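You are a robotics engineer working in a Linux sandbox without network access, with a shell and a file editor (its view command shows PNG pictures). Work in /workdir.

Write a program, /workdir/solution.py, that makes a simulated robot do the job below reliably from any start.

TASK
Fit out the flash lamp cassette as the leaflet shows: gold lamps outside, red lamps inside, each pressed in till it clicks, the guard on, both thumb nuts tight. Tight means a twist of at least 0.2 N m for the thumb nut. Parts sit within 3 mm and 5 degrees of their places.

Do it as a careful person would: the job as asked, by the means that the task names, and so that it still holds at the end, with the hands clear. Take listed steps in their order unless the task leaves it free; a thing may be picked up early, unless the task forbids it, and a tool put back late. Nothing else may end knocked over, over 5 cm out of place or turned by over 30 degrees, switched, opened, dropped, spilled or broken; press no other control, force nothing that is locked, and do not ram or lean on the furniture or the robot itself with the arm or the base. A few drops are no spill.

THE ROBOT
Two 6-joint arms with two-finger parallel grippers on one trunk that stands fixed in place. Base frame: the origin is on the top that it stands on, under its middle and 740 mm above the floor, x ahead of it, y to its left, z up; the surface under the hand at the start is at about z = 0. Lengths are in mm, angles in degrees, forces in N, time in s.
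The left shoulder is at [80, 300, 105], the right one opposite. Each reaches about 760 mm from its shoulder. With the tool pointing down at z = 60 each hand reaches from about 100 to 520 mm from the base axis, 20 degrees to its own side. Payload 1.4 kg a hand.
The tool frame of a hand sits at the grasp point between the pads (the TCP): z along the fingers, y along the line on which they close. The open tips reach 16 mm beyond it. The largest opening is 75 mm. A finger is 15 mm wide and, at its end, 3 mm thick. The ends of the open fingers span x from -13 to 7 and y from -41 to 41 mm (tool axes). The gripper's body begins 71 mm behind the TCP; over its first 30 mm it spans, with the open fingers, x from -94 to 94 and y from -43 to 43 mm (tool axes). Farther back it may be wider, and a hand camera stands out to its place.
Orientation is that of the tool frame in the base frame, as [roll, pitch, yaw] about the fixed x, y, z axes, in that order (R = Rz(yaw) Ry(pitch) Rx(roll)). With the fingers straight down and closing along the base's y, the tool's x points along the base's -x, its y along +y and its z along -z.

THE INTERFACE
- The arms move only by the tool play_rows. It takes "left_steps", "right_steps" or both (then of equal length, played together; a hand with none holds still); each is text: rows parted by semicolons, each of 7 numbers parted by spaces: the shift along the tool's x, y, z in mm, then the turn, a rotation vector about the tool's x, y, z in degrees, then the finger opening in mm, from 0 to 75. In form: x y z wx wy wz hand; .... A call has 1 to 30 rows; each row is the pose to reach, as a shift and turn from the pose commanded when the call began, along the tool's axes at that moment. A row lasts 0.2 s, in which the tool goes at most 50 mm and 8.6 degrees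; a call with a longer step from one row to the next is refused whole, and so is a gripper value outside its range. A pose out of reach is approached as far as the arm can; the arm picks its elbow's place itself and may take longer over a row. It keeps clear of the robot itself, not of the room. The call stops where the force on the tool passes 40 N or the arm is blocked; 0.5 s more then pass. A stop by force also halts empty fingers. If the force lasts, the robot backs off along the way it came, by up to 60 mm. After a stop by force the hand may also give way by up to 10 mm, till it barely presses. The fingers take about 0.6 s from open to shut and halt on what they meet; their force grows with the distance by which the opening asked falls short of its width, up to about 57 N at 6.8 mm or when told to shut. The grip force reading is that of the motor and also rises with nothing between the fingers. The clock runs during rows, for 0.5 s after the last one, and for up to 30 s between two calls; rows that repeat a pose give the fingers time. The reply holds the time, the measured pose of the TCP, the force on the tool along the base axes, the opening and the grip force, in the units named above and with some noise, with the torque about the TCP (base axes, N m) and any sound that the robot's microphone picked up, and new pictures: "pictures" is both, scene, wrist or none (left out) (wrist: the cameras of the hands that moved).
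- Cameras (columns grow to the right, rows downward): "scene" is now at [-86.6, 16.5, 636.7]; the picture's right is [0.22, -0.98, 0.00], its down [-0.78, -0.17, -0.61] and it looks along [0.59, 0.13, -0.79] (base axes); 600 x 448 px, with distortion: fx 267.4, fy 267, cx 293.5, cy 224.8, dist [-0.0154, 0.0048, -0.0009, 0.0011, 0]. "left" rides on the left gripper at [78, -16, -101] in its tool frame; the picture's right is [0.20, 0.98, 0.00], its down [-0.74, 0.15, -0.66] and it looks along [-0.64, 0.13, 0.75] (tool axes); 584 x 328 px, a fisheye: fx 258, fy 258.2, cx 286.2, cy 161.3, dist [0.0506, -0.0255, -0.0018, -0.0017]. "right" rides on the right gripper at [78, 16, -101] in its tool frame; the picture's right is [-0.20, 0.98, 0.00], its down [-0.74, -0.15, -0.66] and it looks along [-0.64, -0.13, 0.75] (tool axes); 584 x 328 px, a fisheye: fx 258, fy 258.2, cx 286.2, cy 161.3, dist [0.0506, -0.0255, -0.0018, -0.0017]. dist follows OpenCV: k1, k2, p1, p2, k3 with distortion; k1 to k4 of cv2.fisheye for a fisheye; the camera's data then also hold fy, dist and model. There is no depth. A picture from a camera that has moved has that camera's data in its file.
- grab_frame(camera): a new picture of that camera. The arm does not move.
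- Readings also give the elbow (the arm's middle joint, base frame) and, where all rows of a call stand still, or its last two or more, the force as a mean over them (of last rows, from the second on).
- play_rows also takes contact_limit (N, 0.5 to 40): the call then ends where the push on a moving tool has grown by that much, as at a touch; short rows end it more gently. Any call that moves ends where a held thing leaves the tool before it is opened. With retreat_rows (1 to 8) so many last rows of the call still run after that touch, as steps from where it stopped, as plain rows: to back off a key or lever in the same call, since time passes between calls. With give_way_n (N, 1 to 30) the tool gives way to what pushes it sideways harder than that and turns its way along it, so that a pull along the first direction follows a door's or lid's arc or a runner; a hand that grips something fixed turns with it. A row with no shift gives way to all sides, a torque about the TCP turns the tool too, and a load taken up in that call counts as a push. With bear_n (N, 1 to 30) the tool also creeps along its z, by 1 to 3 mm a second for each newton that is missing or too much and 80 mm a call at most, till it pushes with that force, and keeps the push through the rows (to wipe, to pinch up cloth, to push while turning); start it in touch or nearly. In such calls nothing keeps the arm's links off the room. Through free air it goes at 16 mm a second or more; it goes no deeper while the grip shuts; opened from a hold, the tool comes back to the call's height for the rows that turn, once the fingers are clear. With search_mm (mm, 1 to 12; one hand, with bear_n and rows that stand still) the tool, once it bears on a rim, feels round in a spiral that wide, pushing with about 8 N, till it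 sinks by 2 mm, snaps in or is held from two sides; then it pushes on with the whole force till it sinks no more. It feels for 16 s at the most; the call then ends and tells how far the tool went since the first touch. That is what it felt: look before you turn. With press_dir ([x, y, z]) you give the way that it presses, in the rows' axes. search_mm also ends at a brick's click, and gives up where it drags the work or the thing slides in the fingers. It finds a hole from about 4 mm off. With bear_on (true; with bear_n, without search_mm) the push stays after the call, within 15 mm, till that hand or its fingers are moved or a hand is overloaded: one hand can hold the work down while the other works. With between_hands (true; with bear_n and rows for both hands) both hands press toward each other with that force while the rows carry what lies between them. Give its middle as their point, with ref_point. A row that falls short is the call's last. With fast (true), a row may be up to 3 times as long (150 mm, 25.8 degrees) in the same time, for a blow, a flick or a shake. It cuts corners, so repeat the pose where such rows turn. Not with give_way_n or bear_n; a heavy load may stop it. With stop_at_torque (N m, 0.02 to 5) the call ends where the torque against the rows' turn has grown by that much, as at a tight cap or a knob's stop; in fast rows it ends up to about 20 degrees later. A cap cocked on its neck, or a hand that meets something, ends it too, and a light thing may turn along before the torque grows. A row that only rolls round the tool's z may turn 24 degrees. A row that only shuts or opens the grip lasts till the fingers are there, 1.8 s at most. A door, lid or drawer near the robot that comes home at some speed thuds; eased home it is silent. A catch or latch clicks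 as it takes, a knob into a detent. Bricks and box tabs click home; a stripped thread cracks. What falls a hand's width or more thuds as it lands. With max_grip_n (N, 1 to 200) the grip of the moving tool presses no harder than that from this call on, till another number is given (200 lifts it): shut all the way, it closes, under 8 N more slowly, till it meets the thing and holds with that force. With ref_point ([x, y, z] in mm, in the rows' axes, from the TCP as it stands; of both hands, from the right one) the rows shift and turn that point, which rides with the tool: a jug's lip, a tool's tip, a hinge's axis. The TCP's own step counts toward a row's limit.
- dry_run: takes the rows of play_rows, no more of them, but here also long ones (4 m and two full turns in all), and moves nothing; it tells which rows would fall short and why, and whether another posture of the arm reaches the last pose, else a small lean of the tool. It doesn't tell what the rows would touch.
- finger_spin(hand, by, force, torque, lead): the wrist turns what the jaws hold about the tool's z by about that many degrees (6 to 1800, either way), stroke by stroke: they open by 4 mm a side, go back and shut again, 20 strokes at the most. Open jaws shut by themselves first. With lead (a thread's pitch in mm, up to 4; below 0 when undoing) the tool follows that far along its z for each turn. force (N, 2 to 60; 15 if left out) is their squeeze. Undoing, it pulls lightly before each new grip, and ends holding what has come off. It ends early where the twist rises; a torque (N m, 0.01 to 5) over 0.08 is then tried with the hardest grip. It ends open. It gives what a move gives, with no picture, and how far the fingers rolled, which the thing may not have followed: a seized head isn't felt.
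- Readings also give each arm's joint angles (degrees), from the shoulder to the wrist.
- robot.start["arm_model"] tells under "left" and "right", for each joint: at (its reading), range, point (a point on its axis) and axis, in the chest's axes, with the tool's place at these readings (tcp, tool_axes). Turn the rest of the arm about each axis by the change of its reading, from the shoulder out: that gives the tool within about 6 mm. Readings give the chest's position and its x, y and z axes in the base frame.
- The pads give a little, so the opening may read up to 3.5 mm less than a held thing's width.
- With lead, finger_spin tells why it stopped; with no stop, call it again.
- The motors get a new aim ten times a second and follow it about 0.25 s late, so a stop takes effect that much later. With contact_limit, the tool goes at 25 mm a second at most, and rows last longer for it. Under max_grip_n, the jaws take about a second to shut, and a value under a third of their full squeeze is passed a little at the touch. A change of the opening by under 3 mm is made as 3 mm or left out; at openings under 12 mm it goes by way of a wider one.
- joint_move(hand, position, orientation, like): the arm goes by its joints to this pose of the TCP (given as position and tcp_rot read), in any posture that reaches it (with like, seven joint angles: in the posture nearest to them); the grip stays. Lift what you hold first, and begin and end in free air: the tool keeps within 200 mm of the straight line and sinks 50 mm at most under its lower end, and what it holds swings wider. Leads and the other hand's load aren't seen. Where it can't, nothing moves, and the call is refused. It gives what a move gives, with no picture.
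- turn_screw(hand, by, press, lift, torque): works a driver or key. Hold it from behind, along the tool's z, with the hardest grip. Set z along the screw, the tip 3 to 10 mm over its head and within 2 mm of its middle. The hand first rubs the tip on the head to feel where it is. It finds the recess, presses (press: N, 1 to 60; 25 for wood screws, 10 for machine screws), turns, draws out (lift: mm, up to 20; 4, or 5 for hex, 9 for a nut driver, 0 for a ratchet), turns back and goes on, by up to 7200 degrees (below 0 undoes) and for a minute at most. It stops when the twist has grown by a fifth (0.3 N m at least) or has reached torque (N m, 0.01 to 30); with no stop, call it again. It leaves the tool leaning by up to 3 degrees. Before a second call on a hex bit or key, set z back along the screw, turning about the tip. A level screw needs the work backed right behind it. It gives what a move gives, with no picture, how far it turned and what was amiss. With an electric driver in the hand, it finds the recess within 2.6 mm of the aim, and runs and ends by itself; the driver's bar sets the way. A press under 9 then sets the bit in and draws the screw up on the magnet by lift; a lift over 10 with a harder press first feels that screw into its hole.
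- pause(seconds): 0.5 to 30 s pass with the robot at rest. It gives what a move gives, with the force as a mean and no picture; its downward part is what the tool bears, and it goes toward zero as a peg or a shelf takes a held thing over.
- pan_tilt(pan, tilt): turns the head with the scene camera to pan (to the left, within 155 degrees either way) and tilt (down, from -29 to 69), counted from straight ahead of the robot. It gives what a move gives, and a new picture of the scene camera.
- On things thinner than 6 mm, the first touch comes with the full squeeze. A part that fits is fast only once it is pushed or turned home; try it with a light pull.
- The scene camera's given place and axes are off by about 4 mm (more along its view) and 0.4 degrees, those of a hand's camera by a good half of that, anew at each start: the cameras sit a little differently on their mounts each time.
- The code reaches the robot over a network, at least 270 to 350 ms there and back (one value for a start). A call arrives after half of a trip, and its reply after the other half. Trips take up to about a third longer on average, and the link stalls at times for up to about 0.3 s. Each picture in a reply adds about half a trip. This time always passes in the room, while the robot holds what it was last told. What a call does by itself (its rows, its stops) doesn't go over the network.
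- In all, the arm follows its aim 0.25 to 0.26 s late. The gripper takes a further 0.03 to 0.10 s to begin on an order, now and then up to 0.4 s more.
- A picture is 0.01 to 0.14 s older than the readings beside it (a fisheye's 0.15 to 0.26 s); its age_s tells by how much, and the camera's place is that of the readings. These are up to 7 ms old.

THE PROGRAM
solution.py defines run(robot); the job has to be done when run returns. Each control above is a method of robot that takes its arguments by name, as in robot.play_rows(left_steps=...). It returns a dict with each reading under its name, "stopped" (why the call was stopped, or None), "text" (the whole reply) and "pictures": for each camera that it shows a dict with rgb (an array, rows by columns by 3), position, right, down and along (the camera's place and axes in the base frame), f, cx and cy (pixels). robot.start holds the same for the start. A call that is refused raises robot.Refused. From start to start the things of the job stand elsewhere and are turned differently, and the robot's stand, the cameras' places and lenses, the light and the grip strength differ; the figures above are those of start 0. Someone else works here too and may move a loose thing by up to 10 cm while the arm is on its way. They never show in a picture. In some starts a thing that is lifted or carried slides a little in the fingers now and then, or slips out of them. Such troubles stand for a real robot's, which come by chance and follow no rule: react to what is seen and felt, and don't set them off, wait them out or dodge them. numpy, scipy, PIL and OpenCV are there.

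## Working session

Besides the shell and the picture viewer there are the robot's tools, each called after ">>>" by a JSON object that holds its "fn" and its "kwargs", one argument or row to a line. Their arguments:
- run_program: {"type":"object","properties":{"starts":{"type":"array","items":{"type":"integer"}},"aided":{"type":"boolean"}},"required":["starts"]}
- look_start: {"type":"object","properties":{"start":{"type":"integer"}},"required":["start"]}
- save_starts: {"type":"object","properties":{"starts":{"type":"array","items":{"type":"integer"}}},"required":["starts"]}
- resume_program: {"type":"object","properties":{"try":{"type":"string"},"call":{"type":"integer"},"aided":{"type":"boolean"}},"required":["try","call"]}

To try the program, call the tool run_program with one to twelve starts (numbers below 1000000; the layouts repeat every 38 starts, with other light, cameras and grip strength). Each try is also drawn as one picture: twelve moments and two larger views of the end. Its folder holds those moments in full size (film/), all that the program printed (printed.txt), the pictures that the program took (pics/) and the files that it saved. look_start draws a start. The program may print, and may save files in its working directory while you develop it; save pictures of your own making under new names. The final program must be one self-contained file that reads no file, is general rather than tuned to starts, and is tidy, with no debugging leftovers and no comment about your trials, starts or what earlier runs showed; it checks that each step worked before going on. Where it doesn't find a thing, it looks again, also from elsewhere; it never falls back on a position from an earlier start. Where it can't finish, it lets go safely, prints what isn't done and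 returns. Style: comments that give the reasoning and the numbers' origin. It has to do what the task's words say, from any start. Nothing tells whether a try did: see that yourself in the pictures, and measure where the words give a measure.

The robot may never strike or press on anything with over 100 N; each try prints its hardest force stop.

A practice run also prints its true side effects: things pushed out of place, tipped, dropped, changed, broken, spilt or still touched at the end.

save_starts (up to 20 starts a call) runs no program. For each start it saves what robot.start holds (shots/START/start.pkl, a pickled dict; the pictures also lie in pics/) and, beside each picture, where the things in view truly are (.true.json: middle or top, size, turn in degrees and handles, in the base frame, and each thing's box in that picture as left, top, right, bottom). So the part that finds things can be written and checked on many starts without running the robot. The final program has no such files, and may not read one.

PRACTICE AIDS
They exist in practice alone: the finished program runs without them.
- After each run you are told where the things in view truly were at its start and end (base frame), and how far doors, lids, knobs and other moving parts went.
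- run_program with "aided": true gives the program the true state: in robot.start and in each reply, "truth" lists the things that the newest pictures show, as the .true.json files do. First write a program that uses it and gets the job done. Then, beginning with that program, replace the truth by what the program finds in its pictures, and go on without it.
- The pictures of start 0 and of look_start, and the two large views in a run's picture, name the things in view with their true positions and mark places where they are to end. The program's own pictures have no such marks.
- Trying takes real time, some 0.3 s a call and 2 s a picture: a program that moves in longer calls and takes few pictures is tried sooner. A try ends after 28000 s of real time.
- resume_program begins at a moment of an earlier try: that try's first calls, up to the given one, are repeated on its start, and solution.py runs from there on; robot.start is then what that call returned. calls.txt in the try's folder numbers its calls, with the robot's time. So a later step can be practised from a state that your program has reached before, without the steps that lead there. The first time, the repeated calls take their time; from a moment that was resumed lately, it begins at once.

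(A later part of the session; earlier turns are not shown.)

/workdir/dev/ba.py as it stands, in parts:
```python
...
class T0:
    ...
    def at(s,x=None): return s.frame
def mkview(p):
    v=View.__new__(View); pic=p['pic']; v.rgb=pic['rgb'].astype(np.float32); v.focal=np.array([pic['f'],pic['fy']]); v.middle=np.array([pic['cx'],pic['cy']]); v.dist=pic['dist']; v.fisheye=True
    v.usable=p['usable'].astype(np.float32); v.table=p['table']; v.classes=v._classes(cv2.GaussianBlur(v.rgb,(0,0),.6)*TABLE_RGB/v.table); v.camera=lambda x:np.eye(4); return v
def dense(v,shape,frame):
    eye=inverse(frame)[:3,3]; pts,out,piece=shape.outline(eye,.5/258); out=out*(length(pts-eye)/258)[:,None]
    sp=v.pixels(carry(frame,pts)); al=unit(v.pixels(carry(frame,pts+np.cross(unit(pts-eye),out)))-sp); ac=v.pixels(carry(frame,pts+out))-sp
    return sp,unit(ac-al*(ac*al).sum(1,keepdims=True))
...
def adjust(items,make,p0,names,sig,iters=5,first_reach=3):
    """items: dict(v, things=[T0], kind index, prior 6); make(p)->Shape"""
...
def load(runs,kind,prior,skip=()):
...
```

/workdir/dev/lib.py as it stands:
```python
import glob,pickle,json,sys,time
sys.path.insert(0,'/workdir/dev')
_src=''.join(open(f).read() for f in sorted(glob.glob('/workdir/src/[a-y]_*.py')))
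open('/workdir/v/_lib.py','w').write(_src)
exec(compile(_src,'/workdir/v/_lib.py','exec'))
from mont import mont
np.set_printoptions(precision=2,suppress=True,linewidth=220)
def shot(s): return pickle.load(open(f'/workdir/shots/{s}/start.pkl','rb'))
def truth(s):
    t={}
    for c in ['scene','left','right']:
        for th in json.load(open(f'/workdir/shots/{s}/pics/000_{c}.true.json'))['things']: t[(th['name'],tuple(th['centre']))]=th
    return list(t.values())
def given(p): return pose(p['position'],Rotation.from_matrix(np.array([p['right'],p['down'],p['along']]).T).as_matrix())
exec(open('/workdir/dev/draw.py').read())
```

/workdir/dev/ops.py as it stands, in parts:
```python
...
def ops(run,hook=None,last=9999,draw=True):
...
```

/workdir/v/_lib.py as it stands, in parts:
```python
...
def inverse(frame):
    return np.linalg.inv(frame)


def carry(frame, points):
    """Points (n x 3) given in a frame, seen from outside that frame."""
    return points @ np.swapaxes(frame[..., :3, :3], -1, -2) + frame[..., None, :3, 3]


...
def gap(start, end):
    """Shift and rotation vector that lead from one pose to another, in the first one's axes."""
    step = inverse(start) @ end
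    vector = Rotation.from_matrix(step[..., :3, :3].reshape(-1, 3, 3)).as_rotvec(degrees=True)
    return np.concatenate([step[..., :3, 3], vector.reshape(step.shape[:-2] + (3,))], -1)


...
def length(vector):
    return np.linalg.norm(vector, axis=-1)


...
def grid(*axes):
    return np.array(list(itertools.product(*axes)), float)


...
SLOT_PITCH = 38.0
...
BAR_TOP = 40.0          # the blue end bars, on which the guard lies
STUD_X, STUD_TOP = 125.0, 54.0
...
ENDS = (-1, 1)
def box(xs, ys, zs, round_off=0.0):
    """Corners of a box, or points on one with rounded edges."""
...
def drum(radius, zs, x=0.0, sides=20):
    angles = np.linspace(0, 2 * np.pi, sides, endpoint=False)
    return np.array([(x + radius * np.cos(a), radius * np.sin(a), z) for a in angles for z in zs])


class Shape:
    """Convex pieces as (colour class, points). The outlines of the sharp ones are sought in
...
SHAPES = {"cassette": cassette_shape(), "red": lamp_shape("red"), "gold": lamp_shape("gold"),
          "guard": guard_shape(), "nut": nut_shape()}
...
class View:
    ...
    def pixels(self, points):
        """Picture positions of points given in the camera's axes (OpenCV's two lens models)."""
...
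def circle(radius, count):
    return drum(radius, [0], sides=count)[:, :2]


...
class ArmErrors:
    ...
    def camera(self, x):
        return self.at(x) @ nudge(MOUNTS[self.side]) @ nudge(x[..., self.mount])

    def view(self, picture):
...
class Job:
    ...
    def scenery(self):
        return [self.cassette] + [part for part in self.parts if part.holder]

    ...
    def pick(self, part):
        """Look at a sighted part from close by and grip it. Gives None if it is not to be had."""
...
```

View /workdir/v/a.png

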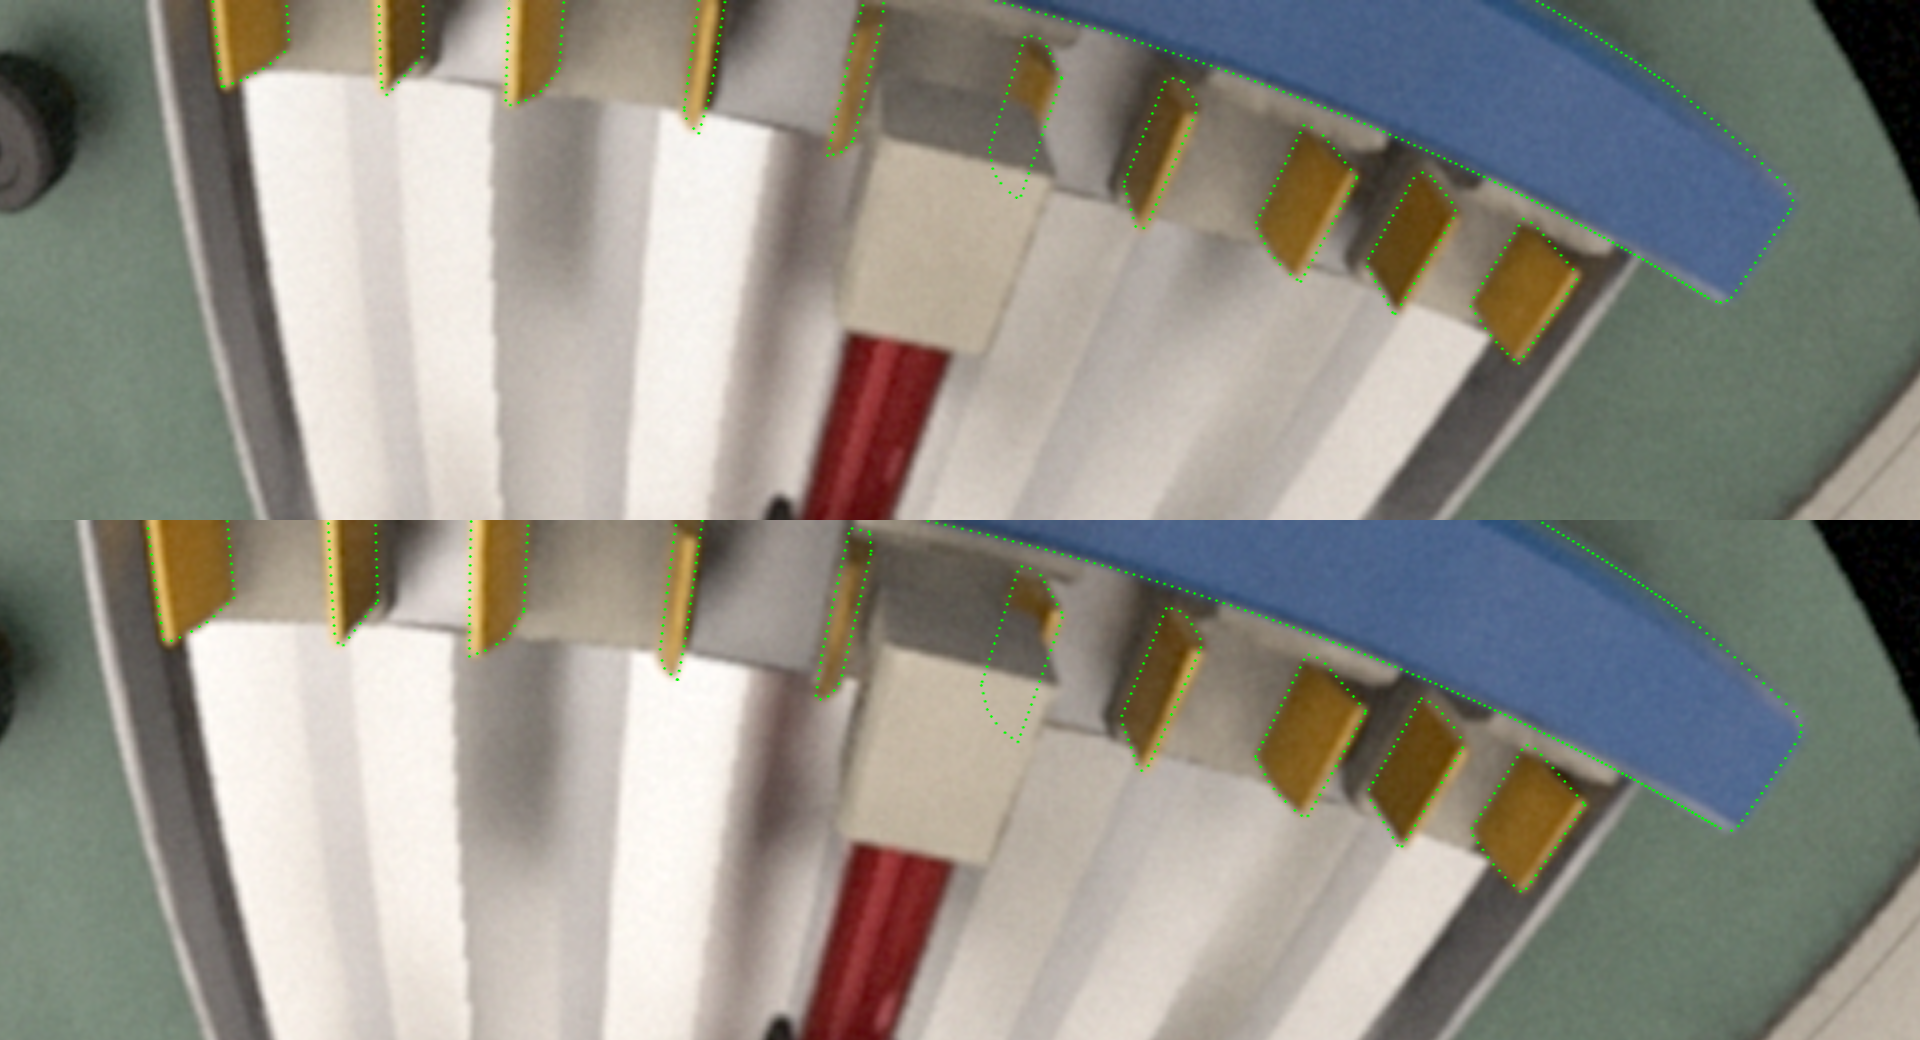

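```bash
cd /workdir; cat dev/ba.py; ls runs/019_start2 | head -30; grep -rn "truth" runs/019_start2/*.txt | head -3 | cut -c1-300; python3 - <<'E'
import pickle,numpy as np
f=open('/workdir/runs/019_start2/rec.pkl','rb'); last=None
while True:
    try: r=pickle.load(f)
    except EOFError: break
    if r[0]=='pan_tilt': last=r[1]
T=last['truth']; print(type(T))
T=T['things'] if isinstance(T,dict) and 'things' in T else T
for t in T: print(t)
E
```

```text
# bundle adjustment of part sizes over saved close-ups
exec(open('/workdir/dev/lib.py').read())
from scipy.spatial import cKDTree
class T0:
    def __init__(s,kind,shape,frame): s.kind,s.shape,s.frame=kind,shape,frame
    def at(s,x=None): return s.frame
def mkview(p):
    v=View.__new__(View); pic=p['pic']; v.rgb=pic['rgb'].astype(np.float32); v.focal=np.array([pic['f'],pic['fy']]); v.middle=np.array([pic['cx'],pic['cy']]); v.dist=pic['dist']; v.fisheye=True
    v.usable=p['usable'].astype(np.float32); v.table=p['table']; v.classes=v._classes(cv2.GaussianBlur(v.rgb,(0,0),.6)*TABLE_RGB/v.table); v.camera=lambda x:np.eye(4); return v
def dense(v,shape,frame):
    eye=inverse(frame)[:3,3]; pts,out,piece=shape.outline(eye,.5/258); out=out*(length(pts-eye)/258)[:,None]
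    sp=v.pixels(carry(frame,pts)); al=unit(v.pixels(carry(frame,pts+np.cross(unit(pts-eye),out)))-sp); ac=v.pixels(carry(frame,pts+out))-sp
    return sp,unit(ac-al*(ac*al).sum(1,keepdims=True))
def resid(v,shape,frame,tg,ac0):
    sp,ac=dense(v,shape,frame); i=cKDTree(np.c_[sp,4*ac]).query(np.c_[tg,4*ac0])[1]; return ((sp[i]-tg)*ac[i]).sum(1)
def adjust(items,make,p0,names,sig,iters=5,first_reach=3):
    """items: dict(v, things=[T0], kind index, prior 6); make(p)->Shape"""
    p=np.array(p0,float); sig=np.array(sig,float)
    for it in range(iters):
        shp=make(p); var=[make(p+.2*np.eye(len(p))[j]) for j in range(len(p))]
        H=np.diag(1/sig**2); g=(p-p0)/sig**2; back=[]; stats=[]
        for I in items:
            v,t=I['v'],I['t']; t.shape=shp
            pts,spots,ac,col=visible_outline(v,t,I['others'],None)
            if len(pts)<8: continue
            d,f=v.edges(spots,ac,col,np.full(len(pts),float(first_reach if it<2 else 2))); tg=(spots+ac*d[:,None])[f]; a0=ac[f]
            t.seen=(spots,ac,col,d,f,pts,(f&(abs(d)<1.2)).mean())
            if f.sum()<8: continue
            r=resid(v,shp,t.frame,tg,a0); w=1/(.4*np.sqrt(max(len(r)/60,1)*(1+(r/.7)**2)))
            sp=v.pixels(carry(t.frame@nudge(.01*np.eye(7,6,-1)),pts[f])); Jp=((sp[1:]-sp[0])*a0).sum(2).T/.01*w[:,None]
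            Jd=np.clip(np.stack([(resid(v,s,t.frame,tg,a0)-r)/.2 for s in var],1),-4,4)*w[:,None]
            A=Jp.T@Jp+np.diag(1/np.array(I['prior'])**2); b=Jp.T@(r*w)+gap(I['f0'],t.frame)/np.array(I['prior'])**2; B=Jp.T@Jd; Ai=np.linalg.inv(A)
            H+=Jd.T@Jd-B.T@Ai@B; g+=Jd.T@(r*w)-B.T@Ai@b; back.append((t,Ai,b,B)); stats.append((t.seen[-1],np.median(abs(r))))
        dp=-np.linalg.solve(H,g)*(it>0); p+=dp
        for t,Ai,b,B in back: t.frame=t.frame@nudge(-Ai@(b+B@dp))
        print(it,'share %.3f med %.3f'%tuple(np.mean(stats,0)),flush=True)
    print(*['%s %.2f±%.2f'%z for z in zip(names,p,np.sqrt(np.diag(np.linalg.inv(H))))],sep='  ')
    return p
def load(runs,kind,prior,skip=()):
    items=[]
    for run in runs:
        d=glob.glob(f'/workdir/runs/{run}*/pics.pkl')[0]
        for i,p in enumerate(pickle.load(open(d,'rb'))):
            if not p or not p['pic'] or (run,i) in skip: continue
            ts=[T0(k,SHAPES[k],inverse(r)) for k,r in p['rel']]; v=None
            for t in ts:
                if t.kind in kind: v=v or mkview(p); items.append(dict(v=v,t=t,others=[o for o in ts if o is not t],prior=prior,f0=t.frame.copy(),id=(run,i),tag=p['tag']))
    return items
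calls.txt
film
film.png
k000.jpg
k001.jpg
k002.jpg
k003.jpg
k004.jpg
k005.jpg
k006.jpg
k007.jpg
k008.jpg
k009.jpg
k010.jpg
k011.jpg
k012.jpg
k013.jpg
k014.jpg
k015.jpg
k016.jpg
k017.jpg
k018.jpg
k019.jpg
k020.jpg
k021.jpg
k022.jpg
k023.jpg
k024.jpg
k025.jpg
k026.jpg
<class 'list'>
{'name': 'lamp cassette', 'centre': [421.0, 67.0, 27.0], 'size': [270.0, 208.0, 54.0], 'yaw': -90.0, 'tilt': 0, 'foot_top_z': [0.0, 54.0]}
{'name': 'lamp guard', 'centre': [420.0, 66.0, 50.0], 'size': [270.0, 196.0, 20.0], 'yaw': -90.0, 'tilt': 0, 'foot_top_z': [40.0, 60.0]}
{'name': 'quartz lamp', 'centre': [497.0, 66.0, 24.0], 'size': [216.0, 16.0, 18.0], 'yaw': -90.0, 'tilt': 0, 'foot_top_z': [15.0, 33.0]}
{'name': 'quartz lamp', 'centre': [421.0, 67.0, 24.0], 'size': [216.0, 16.0, 18.0], 'yaw': 90.0, 'tilt': 0, 'foot_top_z': [15.0, 33.0]}
{'name': 'quartz lamp', 'centre': [459.0, 66.0, 24.0], 'size': [216.0, 16.0, 18.0], 'yaw': -91.0, 'tilt': 0, 'foot_top_z': [15.0, 33.0]}
{'name': 'quartz lamp', 'centre': [383.0, 67.0, 24.0], 'size': [216.0, 16.0, 18.0], 'yaw': -90.0, 'tilt': 0, 'foot_top_z': [15.0, 33.0]}
{'name': 'quartz lamp', 'centre': [345.0, 67.0, 24.0], 'size': [216.0, 16.0, 18.0], 'yaw': 90.0, 'tilt': 0, 'foot_top_z': [15.0, 33.0]}
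{'name': 'thumb nut', 'centre': [420.0, -58.0, 53.0], 'size': [27.0, 27.0, 18.0], 'yaw': 13.0, 'tilt': 0, 'foot_top_z': [44.0, 62.0]}
{'name': 'thumb nut', 'centre': [307.0, 264.0, 9.0], 'size': [27.0, 27.0, 18.0], 'yaw': -12.0, 'tilt': 0, 'foot_top_z': [0.0, 18.0]}
```

```bash
cd /workdir; cat > dev/t45.py <<'E'
# collect views for dev/ba.py from ops replays
exec(open('/workdir/dev/ops.py').read())
def hook(job,arm,view,things,n):
    if things[0].kind=='finger': return
    cam=view.camera(job.estimate.x); al=[t for t in dict.fromkeys(things+job.scenery())]
    pic=dict(rgb=view.rgb.astype(np.uint8),f=view.focal[0],fy=view.focal[1],cx=view.middle[0],cy=view.middle[1],dist=view.dist)
    ok=[t.kind for t in things if hasattr(t,'seen') and t.seen[-1]>.6]
    out.append(dict(pic=pic,usable=view.usable>0,table=view.table,rel=[(t.kind,inverse(t.at())@cam) for t in al],tag=(n,ok,[t.holder is not None for t in al],arm.side),cam=cam,truth=arm.reply.get('truth'),tool=arm.at()))
    for t in things:
        if hasattr(t,'seen'): del t.seen
for run in sys.argv[1:]:
    out=[]; ops(run,hook,draw=False)
    pickle.dump(out,open(glob.glob(f'/workdir/runs/{run}*')[0]+'/pics.pkl','wb'))
E
(PAR=1 python3 dev/t45.py 020_start0 020_start3 020_start5 &  PAR=1 python3 dev/t45.py 020_start1 020_start4; wait)
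cat > dev/t46.py <<'E'
exec(open('/workdir/dev/ba.py').read())
runs=['020_start0','020_start1','020_start3','020_start4']
def make(colour):
    def f(p):
        r,cx,hw,hh,ro=p
        tube=drum(r,(-cx,cx),sides=24)[:,::-1]
        return Shape([(colour,tube)]+[('cream',box((cx*e,108*e),(-hw,hw),(-hh,hh),ro)) for e in ENDS])
    return f
for colour in ('red','gold'):
    items=[I for I in load(runs,[colour],[10,10,10,1,5,5]) if I['t'].kind in I['tag'][1] and not I['tag'][2][0] and len(I['tag'][1])==1]
    items=[I for I in items if inverse(I['t'].frame)[2,3]>100][:40]
    print(colour,len(items))
    p=adjust(items,make(colour),[5.5,87.6,8,9,1.2],'r cx hw hh ro'.split(),[1,1,1,1,.5],4)
    print(np.array([[inverse(I['t'].frame)[2,3],length(inverse(I['t'].frame)[:3,3])-length(inverse(I['f0'])[:3,3]),*(inverse(I['t'].frame)-inverse(I['f0']))[:3,3]] for I in items[:14]]))
E
python3 dev/t46.py
```

```text
red 40
0 share 0.881 med 0.336
1 share 0.937 med 0.202
2 share 0.949 med 0.156
3 share 0.945 med 0.149
r 5.29±0.02  cx 87.49±0.18  hw 7.56±0.04  hh 7.94±0.12  ro 1.06±0.14
[[164.3   -6.67  -0.63   0.62  -9.25]
 [111.49  -4.08   0.36   0.9   -5.93]
 [168.82  -6.87  -0.42   0.42  -9.71]
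 [112.21  -4.09   0.32   0.51  -6.01]
 [149.32  -5.51  -1.03   0.38  -7.6 ]
 [142.06   0.     0.     0.     0.  ]
 [ 96.96  -2.23   0.67   0.43  -3.07]
 [143.17  -5.99  -1.4    0.55  -8.12]
 [136.47   0.     0.     0.     0.  ]
 [142.5   -6.69   3.12  -3.2   -7.19]
 [134.88   0.     0.     0.     0.  ]
 [ 98.7   -2.64   0.79   0.18  -3.67]
 [117.85  -6.5    3.07  -1.05  -7.46]
 [110.71   0.     0.     0.     0.  ]]
gold 13
0 share 0.970 med 0.126
1 share 0.973 med 0.118
2 share 0.970 med 0.109
3 share 0.965 med 0.105
r 5.33±0.05  cx 87.52±0.44  hw 7.72±0.09  hh 7.36±0.35  ro 1.13±0.23
[[134.55  -3.97  -1.15  -0.37  -5.22]
 [133.39  -6.32   1.82  -0.09  -8.33]
 [126.95   0.     0.     0.     0.  ]
 [136.44  -5.6    1.68  -0.93  -7.16]
 [128.7    0.     0.     0.     0.  ]
 [136.16  -4.56   1.29  -2.23  -5.72]
 [126.88   0.     0.     0.     0.  ]
 [134.72  -6.55   2.03  -0.9   -8.34]
 [127.99   0.     0.     0.     0.  ]
 [133.45  -5.64   1.49  -0.81  -7.56]
 [125.83   0.     0.     0.     0.  ]
 [134.8   -4.98   1.43  -0.05  -6.57]
 [126.11   0.     0.     0.     0.  ]]
```

```bash
cd /workdir; cat > dev/t47.py <<'E'
exec(open('/workdir/dev/ba.py').read())
runs=['020_start0','020_start1','020_start3','020_start4','020_start5']
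def make(p):
    x0,x1,yi,yo,zb,zk,yt,zt,ym,zm,bi,bo,by,bt,ro,bb=p
    section = [(yi, zb), (yo, zb), (yi, zk), (ym, zm), (yt, zt)]
    sharp, rough = [], [box((-135, 135), (-103, 103), (0, 9))]
    for end in ENDS:
        bar = box((bi * end, bo * end), (-by, by), (0, bt), ro)
        bar[bar[:, 2] < bb, 2] = bb
        sharp.append(("blue", bar))
        rough.append(drum(3, (BAR_TOP, STUD_TOP), STUD_X * end, 8))
        rough.append(box((-115, 115), (102 * end, 104 * end), (0, 30)))
        for y in SLOT_PITCH * np.arange(-2, 3):
            rough.append(box((86 * end, 114 * end), (y - 12, y + 12), (0, 15)))
            rough.append(box((109 * end, 114 * end), (y - 11, y + 11), (0, 26)))
            for side in ENDS:
                leaf = [(x * end, y + out * side, z) for x in (x0, x1) for out, z in section]
                sharp.append(("gold", np.array(leaf)))
    return Shape(sharp, [("pale", points) for points in rough])
items=[I for I in load(runs,['cassette'],[20,20,20,5,5,5]) if 'cassette' in I['tag'][1] and I['tag'][1][0]=='cassette']
far=[I for I in items if len(I['tag'][2])==1]; near=[I for I in items if len(I['tag'][2])==2][::3]
print(len(far),len(near))
items=far+near
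names='x0 x1 yi yo zb zk yt zt ym zm bi bo by bt ro bb'.split()
p0=[90.2,106.2,8.7,10.9,15.3,22.6,11.5,28.8,9.8,26.5,115.2,135,104,40,2.2,9.5]
p=adjust(items,make,p0,names,[2]*13+[.01,1,2],4)
for I in far[::2]+near: 
    a,b=inverse(I['t'].frame),inverse(I['f0']); print(I['id'],b[:3,3],(a-b)[:3,3],gap(I['f0'],I['t'].frame)[3:],'%.2f'%I['t'].seen[-1])
E
time python3 dev/t47.py
```

```text
bash:  5201 Killed                     python3 dev/t47.py

real	4m15.662s
user	0m3.753s
sys	1m45.938s
```

```bash
cd /workdir; free -m; cat /sys/fs/cgroup/memory.max 2>/dev/null; rm v/lamp_020*.pkl; python3 - <<'E'
import re
s=open('dev/ba.py').read()
s=s.replace("def load(runs,kind,prior,skip=()):","def load(runs,kind,prior,skip=(),pick=lambda p,i:True):").replace("(run,i) in skip:","(run,i) in skip or not pick(p,i):")
s=s.replace("v.camera=lambda x:np.eye(4); return v","v.camera=lambda x:np.eye(4); v.classes={k:c.astype(np.float32) for k,c in v.classes.items() if k in('blue','gold','red','cream','dark')}; return v")
open('dev/ba.py','w').write(s)
s=open('dev/t47.py').read()
s=s.replace("[20,20,20,5,5,5]) if","[20,20,20,5,5,5],pick=lambda p,i:p['tag'][1][:1]==['cassette'] and (len(p['tag'][2])==1 or len(p['tag'][2])==2 and i%2==0)) if").replace("==2][::3]","==2]")
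open('dev/t47.py','w').write(s)
E
time python3 dev/t47.py
```

```text
               total        used        free      shared  buff/cache   available
Mem:            3984         281        3801          13          50        3703
Swap:              0           0           0
34 20
0 share 0.813 med 0.371
1 share 0.820 med 0.329
2 share 0.838 med 0.282
3 share 0.842 med 0.278
x0 90.25±0.05  x1 106.10±0.06  yi 8.72±0.02  yo 10.85±0.03  zb 15.01±0.10  zk 22.04±0.23  yt 11.69±0.02  zt 28.51±0.10  ym 9.52±0.14  zm 24.81±0.27  bi 115.42±0.07  bo 134.54±0.07  by 103.80±0.07  bt 40.00±0.01  ro 2.38±0.18  bb 9.35±0.13
('020_start0', 0) [ 47.84 194.99 280.29] [-0.23  0.33 -0.61] [ 0.07  0.03 -0.01] 0.87
('020_start0', 2) [-42.38 132.02 214.52] [-1.13 -0.27 -0.5 ] [-0.02  0.17 -0.15] 0.88
('020_start0', 4) [-82.25 174.68 215.93] [-0.36  0.21 -1.54] [ 0.21  0.09 -0.03] 0.90
('020_start1', 0) [ 25.31 187.25 277.97] [-0.02 -0.26 -0.52] [-0.03  0.01  0.01] 0.88
('020_start1', 2) [-60.58 121.56 214.17] [-0.87 -0.47 -0.51] [-0.05  0.14 -0.12] 0.91
('020_start1', 4) [-108.24  155.35  213.27] [-0.11  0.43 -1.17] [ 0.18  0.06 -0.01] 0.93
('020_start3', 0) [123.39 167.34 274.12] [ 0.14  0.75 -0.82] [ 0.14 -0.05 -0.01] 0.91
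('020_start3', 2) [ 16.49 136.49 210.64] [-0.89  0.16 -0.51] [ 0.06  0.15 -0.1 ] 0.90
('020_start3', 4) [  6.29 140.21 229.92] [ 1.37 -0.35 -0.26] [-0.06 -0.2   0.15] 0.85
('020_start4', 0) [ 84.23 183.38 278.94] [ 0.07 -0.16 -0.64] [ 0.01 -0.03  0.01] 0.83
('020_start4', 2) [-18.07 138.3  216.26] [-0.4  -0.35 -0.28] [-0.06  0.06 -0.07] 0.88
('020_start4', 4) [-42.97 151.86 223.32] [ 0.1   0.08 -0.7 ] [0.06 0.02 0.02] 0.87
('020_start4', 6) [-164.06   58.87  196.48] [0.42 3.   4.02] [0.96 0.11 0.34] 0.72
('020_start4', 8) [-106.77  159.59  230.29] [-0.41 -0.2  -0.83] [ 0.02  0.11 -0.06] 0.87
('020_start5', 0) [-165.28  105.51  282.14] [ 0.15 -0.06 -0.1 ] [-0.05 -0.01  0.04] 0.84
('020_start5', 2) [-135.46    4.15  217.32] [-1.31  1.96 -1.95] [0.29 0.38 0.24] 0.86
('020_start5', 4) [-145.51  -44.56  233.05] [-3.24 -1.82 -6.54] [-0.18  1.17 -0.27] 0.83
('020_start0', 10) [140.42  11.8  142.8 ] [ 0.31  0.3  -0.41] [ 0.1  -0.12  0.04] 0.85
('020_start0', 12) [143.02  15.37 131.68] [ 0.23  0.02 -0.3 ] [-0.02 -0.03 -0.01] 0.78
('020_start0', 20) [140.94  12.86 176.9 ] [ 0.31 -0.24 -0.59] [-0.02 -0.09  0.04] 0.89
('020_start0', 22) [141.76  12.93 133.8 ] [ 0.28  0.11 -0.31] [ 0.04 -0.06  0.01] 0.83
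('020_start0', 24) [143.18  19.69 118.75] [ 0.25 -0.11 -0.3 ] [-0.04 -0.06  0.04] 0.76
('020_start1', 10) [137.11  12.25 140.98] [ 0.43  0.04 -0.48] [ 0.04 -0.13  0.11] 0.83
('020_start1', 12) [140.1   13.77 131.32] [ 0.23 -0.01 -0.4 ] [ 0.02 -0.06  0.05] 0.82
('020_start1', 14) [139.49  14.64 117.91] [ 0.34  0.04 -0.42] [ 0.03 -0.12  0.06] 0.81
('020_start3', 10) [-139.62   10.96  136.77] [-0.35  0.37 -0.52] [ 0.18  0.12 -0.04] 0.82
('020_start3', 16) [-139.42   12.62  138.17] [-0.04  0.13 -0.52] [ 0.03  0.02 -0.01] 0.80
('020_start3', 22) [-138.56   14.13  134.53] [-0.19 -0.09 -0.46] [-0.02  0.06 -0.05] 0.77
('020_start3', 30) [-138.71   13.95  176.66] [ 0.1  -0.39 -0.03] [-0.15 -0.08 -0.01] 0.82
('020_start3', 36) [-142.52   15.9   172.38] [ 0.02 -0.38 -0.1 ] [-0.14 -0.05  0.  ] 0.84
('020_start3', 42) [-141.33   13.56  174.86] [ 0.01 -0.39 -0.09] [-0.14 -0.06 -0.02] 0.84
('020_start4', 14) [142.04  14.68 141.44] [ 0.23 -0.06 -0.31] [-0.03 -0.05  0.07] 0.82
('020_start4', 20) [141.21  14.   141.  ] [ 0.27  0.06 -0.5 ] [ 0.04 -0.09  0.08] 0.82
('020_start4', 26) [141.18  13.77 142.7 ] [ 0.21  0.05 -0.39] [ 0.02 -0.04  0.01] 0.82
('020_start4', 28) [142.21  19.22 129.47] [ 0.13 -0.2  -0.29] [-0.08 -0.01  0.04] 0.78
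('020_start4', 30) [142.09  17.91 132.48] [ 0.14 -0.12 -0.14] [-0.06 -0.    0.03] 0.82
('020_start4', 32) [140.84  21.42 132.96] [ 0.18 -0.06 -0.23] [-0.02 -0.01  0.  ] 0.81
real	0m19.635s
user	0m31.388s
sys	0m0.518s
```

```bash
cd /workdir; ls runs/020_start0/pics | head -8; cat > dev/t48.py <<'E'
exec(open('/workdir/dev/ba.py').read())
runs=['020_start0','020_start1','020_start3','020_start4']
items=load(runs,['red'],[10,10,10,1,5,5],pick=lambda p,i:p['tag'][1]==['red'] and not p['tag'][2][0] and i%1==0 and p['cam'][2,3]>140)
items=[I for I in items if I['t'] is not None][:3]
ims=[]
for I in items[:1]+[J for J in load(['020_start4'],['red'],[1]*6,pick=lambda p,i:p['tag'][0] in(13,14))]:
    v,t=I['v'],I['t']; sc=8
    for e in (1,-1):
        c=v.pixels(carry(t.frame,np.array([[98.*e,0,0]])))[0].astype(int); x0,y0=max(c[0]-36,0),max(min(c[1]-45,328-90),0)
        im=cv2.resize((255*(v.rgb[y0:y0+90,x0:x0+72,::-1]/255)**.75).astype(np.uint8),None,fx=sc,fy=sc,interpolation=cv2.INTER_CUBIC)
        sp=dense(v,t.shape,t.frame)[0][::4]
        for s in sp: cv2.circle(im,tuple((((s-(x0,y0)+.5)*sc-.5)*16).round().astype(int)),20,(0,255,0),-1,cv2.LINE_AA,4)
        ims.append(im)
cv2.imwrite('v/a.png',np.vstack([np.hstack(ims[0:6:2]),np.hstack(ims[1:6:2])]))
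E
python3 dev/t48.py
```

```text
000_left.json
000_left.png
000_right.json
000_right.png
000_scene.json
000_scene.png
002_left.json
002_left.png
```

View /workdir/v/a.png

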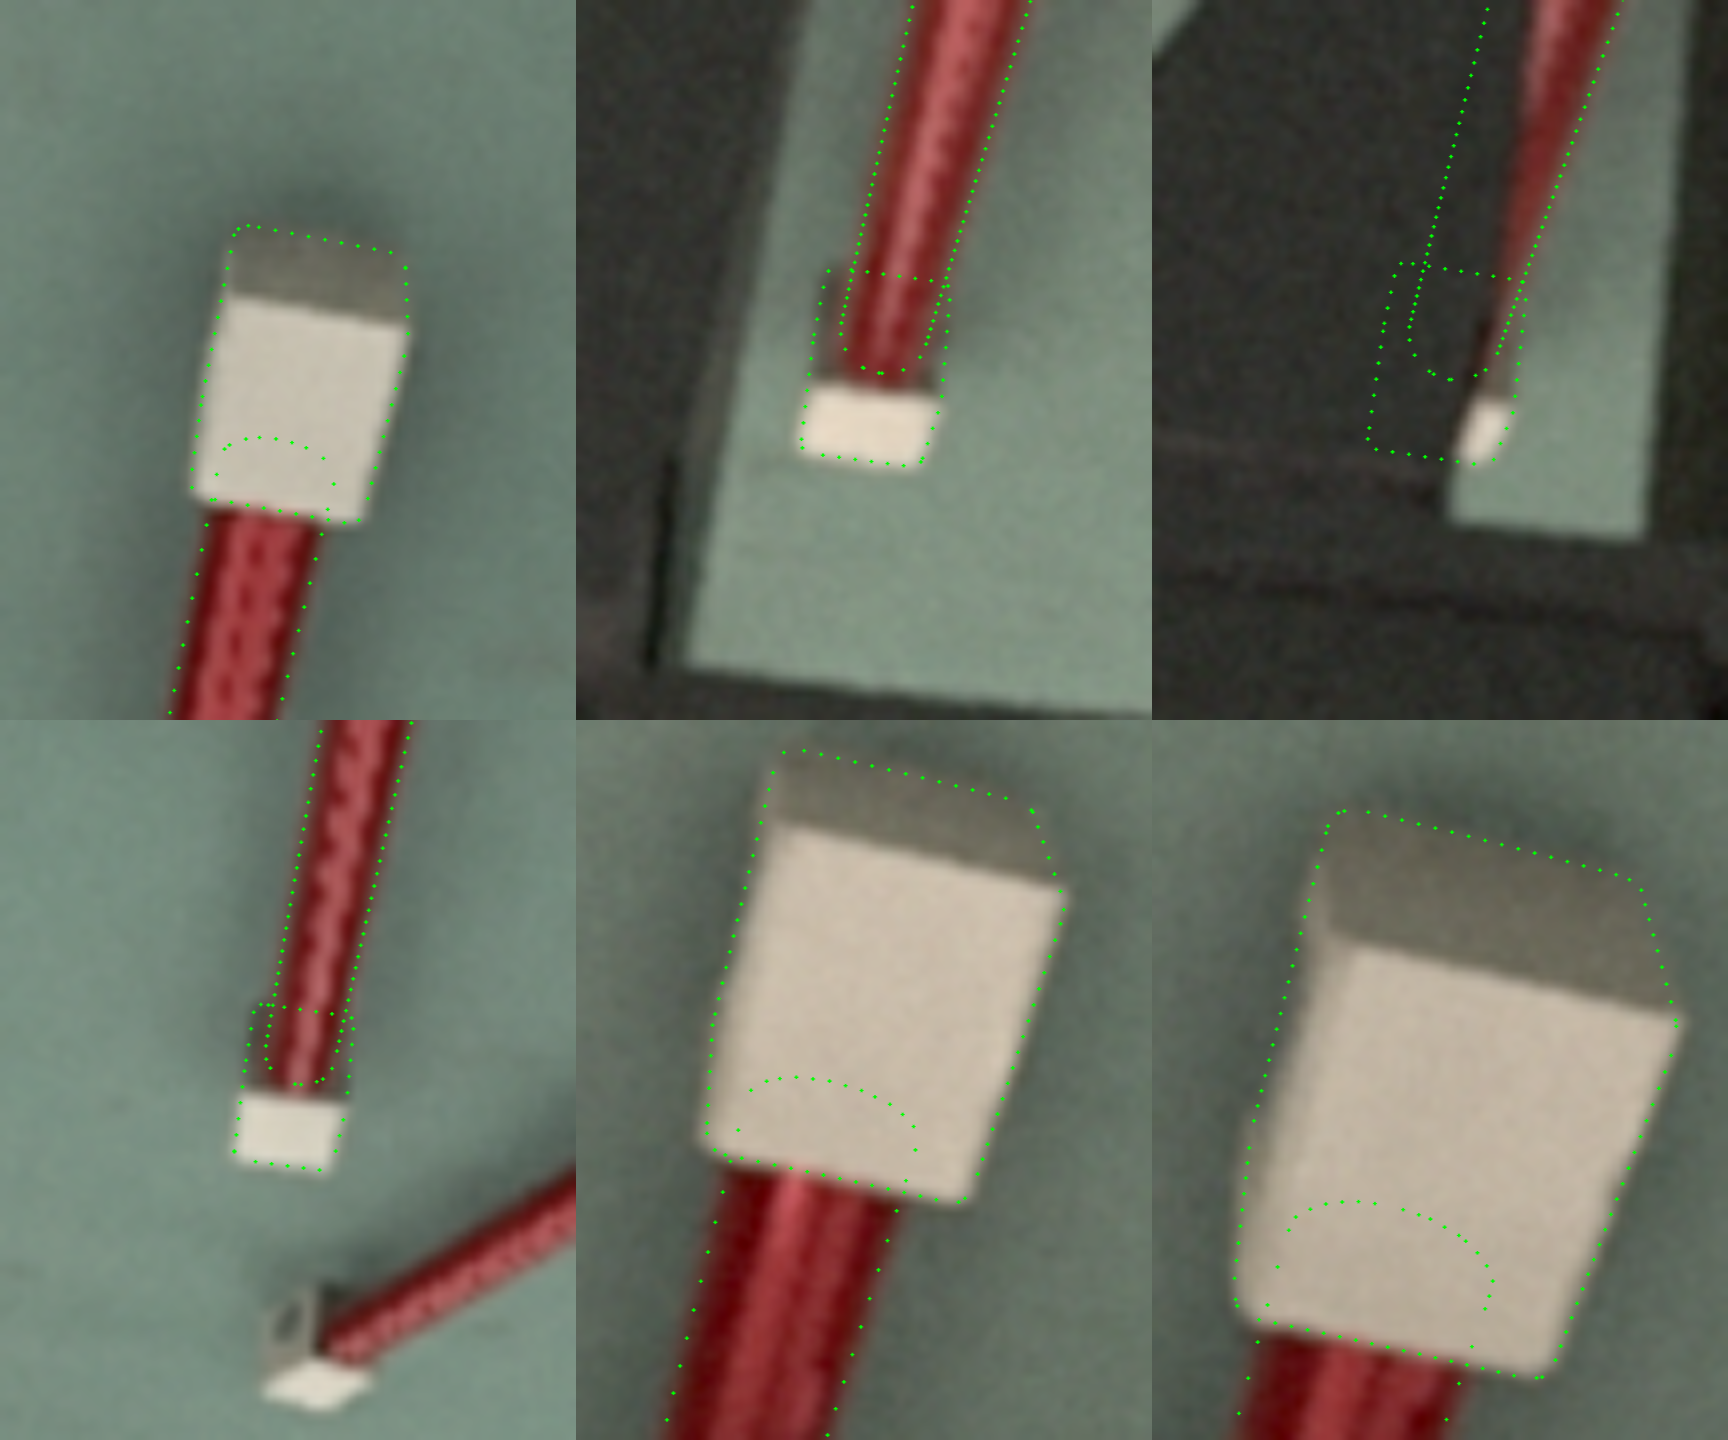

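```bash
cd /workdir; cat > dev/t46.py <<'E'
exec(open('/workdir/dev/ba.py').read())
runs=['020_start0','020_start1','020_start3','020_start4']
def make(colour):
    def f(p):
        r,cx,ce,hw,hh,ro=p
        tube=drum(r,(-cx,cx),sides=24)[:,::-1]
        sec=(grid((ro-hw,hw-ro),(ro-hh,hh-ro))[:,None]+circle(ro,16)).reshape(-1,2)
        return Shape([(colour,tube)]+[('cream',np.array([(x*e,*s) for x in (cx,ce) for s in sec])) for e in ENDS])
    return f
for colour in ('red','gold'):
  for prior,sig in (([5,5,5,.3,.2,2],[1,.01,.01,.01,.01,1]),([5,5,1,.3,.2,2],[1,1,1,1,1,1])):
    items=load(runs,[colour],prior,pick=lambda p,i:p['tag'][1]==[colour] and not p['tag'][2][0])[:45]
    print(colour,len(items))
    p=adjust(items,make(colour),[5.3,88,108,8,9,2],'r cx ce hw hh ro'.split(),sig,4)
    A=np.array([[inverse(I['f0'])[2,3],*((inverse(I['t'].frame)-inverse(I['f0']))[:3,3]*(np.sign(inverse(I['f0'])[0,3]),1,1)),gap(I['f0'],I['t'].frame)[4]*np.sign(inverse(I['f0'])[0,3]),I['tag'][0]] for I in items])
    del items
    for k in range(3): print(np.median(A[k::3],0),A[k::3].std(0))
E
python3 dev/t46.py
```

```text
red 45
0 share 0.875 med 0.380
1 share 0.936 med 0.278
2 share 0.937 med 0.205
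3 share 0.936 med 0.200
r 5.46±0.02  cx 88.01±0.01  ce 108.00±0.01  hw 7.99±0.01  hh 8.99±0.01  ro 1.45±0.06
[110.71   0.     0.     0.     0.    41.  ] [45.53  0.54  0.24  0.77  0.04 12.35]
[102.37   0.     0.     0.     0.    41.  ] [33.25  0.57  0.18  0.85  0.06 12.03]
[87.6   1.67  0.29  1.44  0.03 42.  ] [29.86  0.73  0.48  1.07  0.1  12.33]
red 45
0 share 0.875 med 0.380
1 share 0.933 med 0.281
2 share 0.935 med 0.206
3 share 0.941 med 0.202
r 5.39±0.02  cx 88.14±0.21  ce 107.72±0.24  hw 7.82±0.02  hh 8.76±0.05  ro 1.37±0.09
[110.71   0.     0.     0.    -0.    41.  ] [45.53  0.17  0.14  0.43  0.04 12.35]
[102.37   0.     0.     0.    -0.    41.  ] [33.25  0.18  0.12  0.41  0.07 12.03]
[87.6   0.18  0.    0.   -0.04 42.  ] [29.86  0.42  0.21  0.54  0.05 12.33]
gold 39
0 share 0.881 med 0.403
1 share 0.919 med 0.331
2 share 0.927 med 0.185
3 share 0.924 med 0.178
r 5.66±0.02  cx 88.01±0.01  ce 107.99±0.01  hw 8.01±0.01  hh 8.99±0.01  ro 1.37±0.06
[139.76   0.3    0.     0.76   0.    65.  ] [33.16  0.37  0.1   0.86  0.06 13.48]
[97.42  1.11  0.    0.79  0.   66.  ] [29.83  0.59  0.5   0.62  0.05 13.41]
[72.88  0.07  0.    0.35  0.   66.  ] [19.54  0.36  0.24  0.36  0.02 13.3 ]
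gold 39
0 share 0.881 med 0.403
1 share 0.921 med 0.332
2 share 0.929 med 0.176
3 share 0.927 med 0.171
r 5.60±0.02  cx 88.30±0.25  ce 107.48±0.27  hw 7.96±0.02  hh 9.01±0.06  ro 1.78±0.11
[139.76   0.08   0.     0.     0.    65.  ] [33.16  0.21  0.08  0.28  0.03 13.48]
[97.42  0.    0.02  0.   -0.   66.  ] [29.83  0.12  0.19  0.23  0.03 13.41]
[72.88 -0.01  0.   -0.37 -0.01 66.  ] [19.54  0.12  0.15  0.36  0.06 13.3 ]
```

```bash
cd /workdir; cat > dev/t49.py <<'E'
exec(open('/workdir/dev/ba.py').read())
ims=[]
for run,n in (('020_start4',14),('020_start4',15),('020_start4',38),('020_start4',40),('020_start1',-1),('020_start3',12)):
    P=pickle.load(open(f'/workdir/runs/{run}/pics.pkl','rb')); p=P[-3] if n<0 else [p for p in P if p['tag'][0]==n][0]; v=mkview(p); sc=5
    fr=[inverse(r) for k,r in p['rel'] if k in('red','gold')][0]
    x0,y0=230 if p['tag'][3]=='left' else 270,100
    im=cv2.resize((255*(v.rgb[y0:y0+190,x0:x0+70,::-1]/255)**.6).astype(np.uint8),None,fx=sc,fy=sc,interpolation=cv2.INTER_CUBIC)
    u=cv2.resize(v.usable[y0:y0+190,x0:x0+70],None,fx=sc,fy=sc,interpolation=cv2.INTER_NEAREST).astype(np.uint8)
    im[cv2.morphologyEx(u,cv2.MORPH_GRADIENT,np.ones((2,2)))>0]=(255,0,0)
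    for s in dense(v,SHAPES['red'],fr)[0][::4]: cv2.circle(im,tuple((((s-(x0,y0)+.5)*sc-.5)*16).round().astype(int)),16,(0,255,0),-1,cv2.LINE_AA,4)
    ims.append(im)
cv2.imwrite('v/a.png',np.hstack(ims))
E
python3 dev/t49.py
```

```text
(no output)
```

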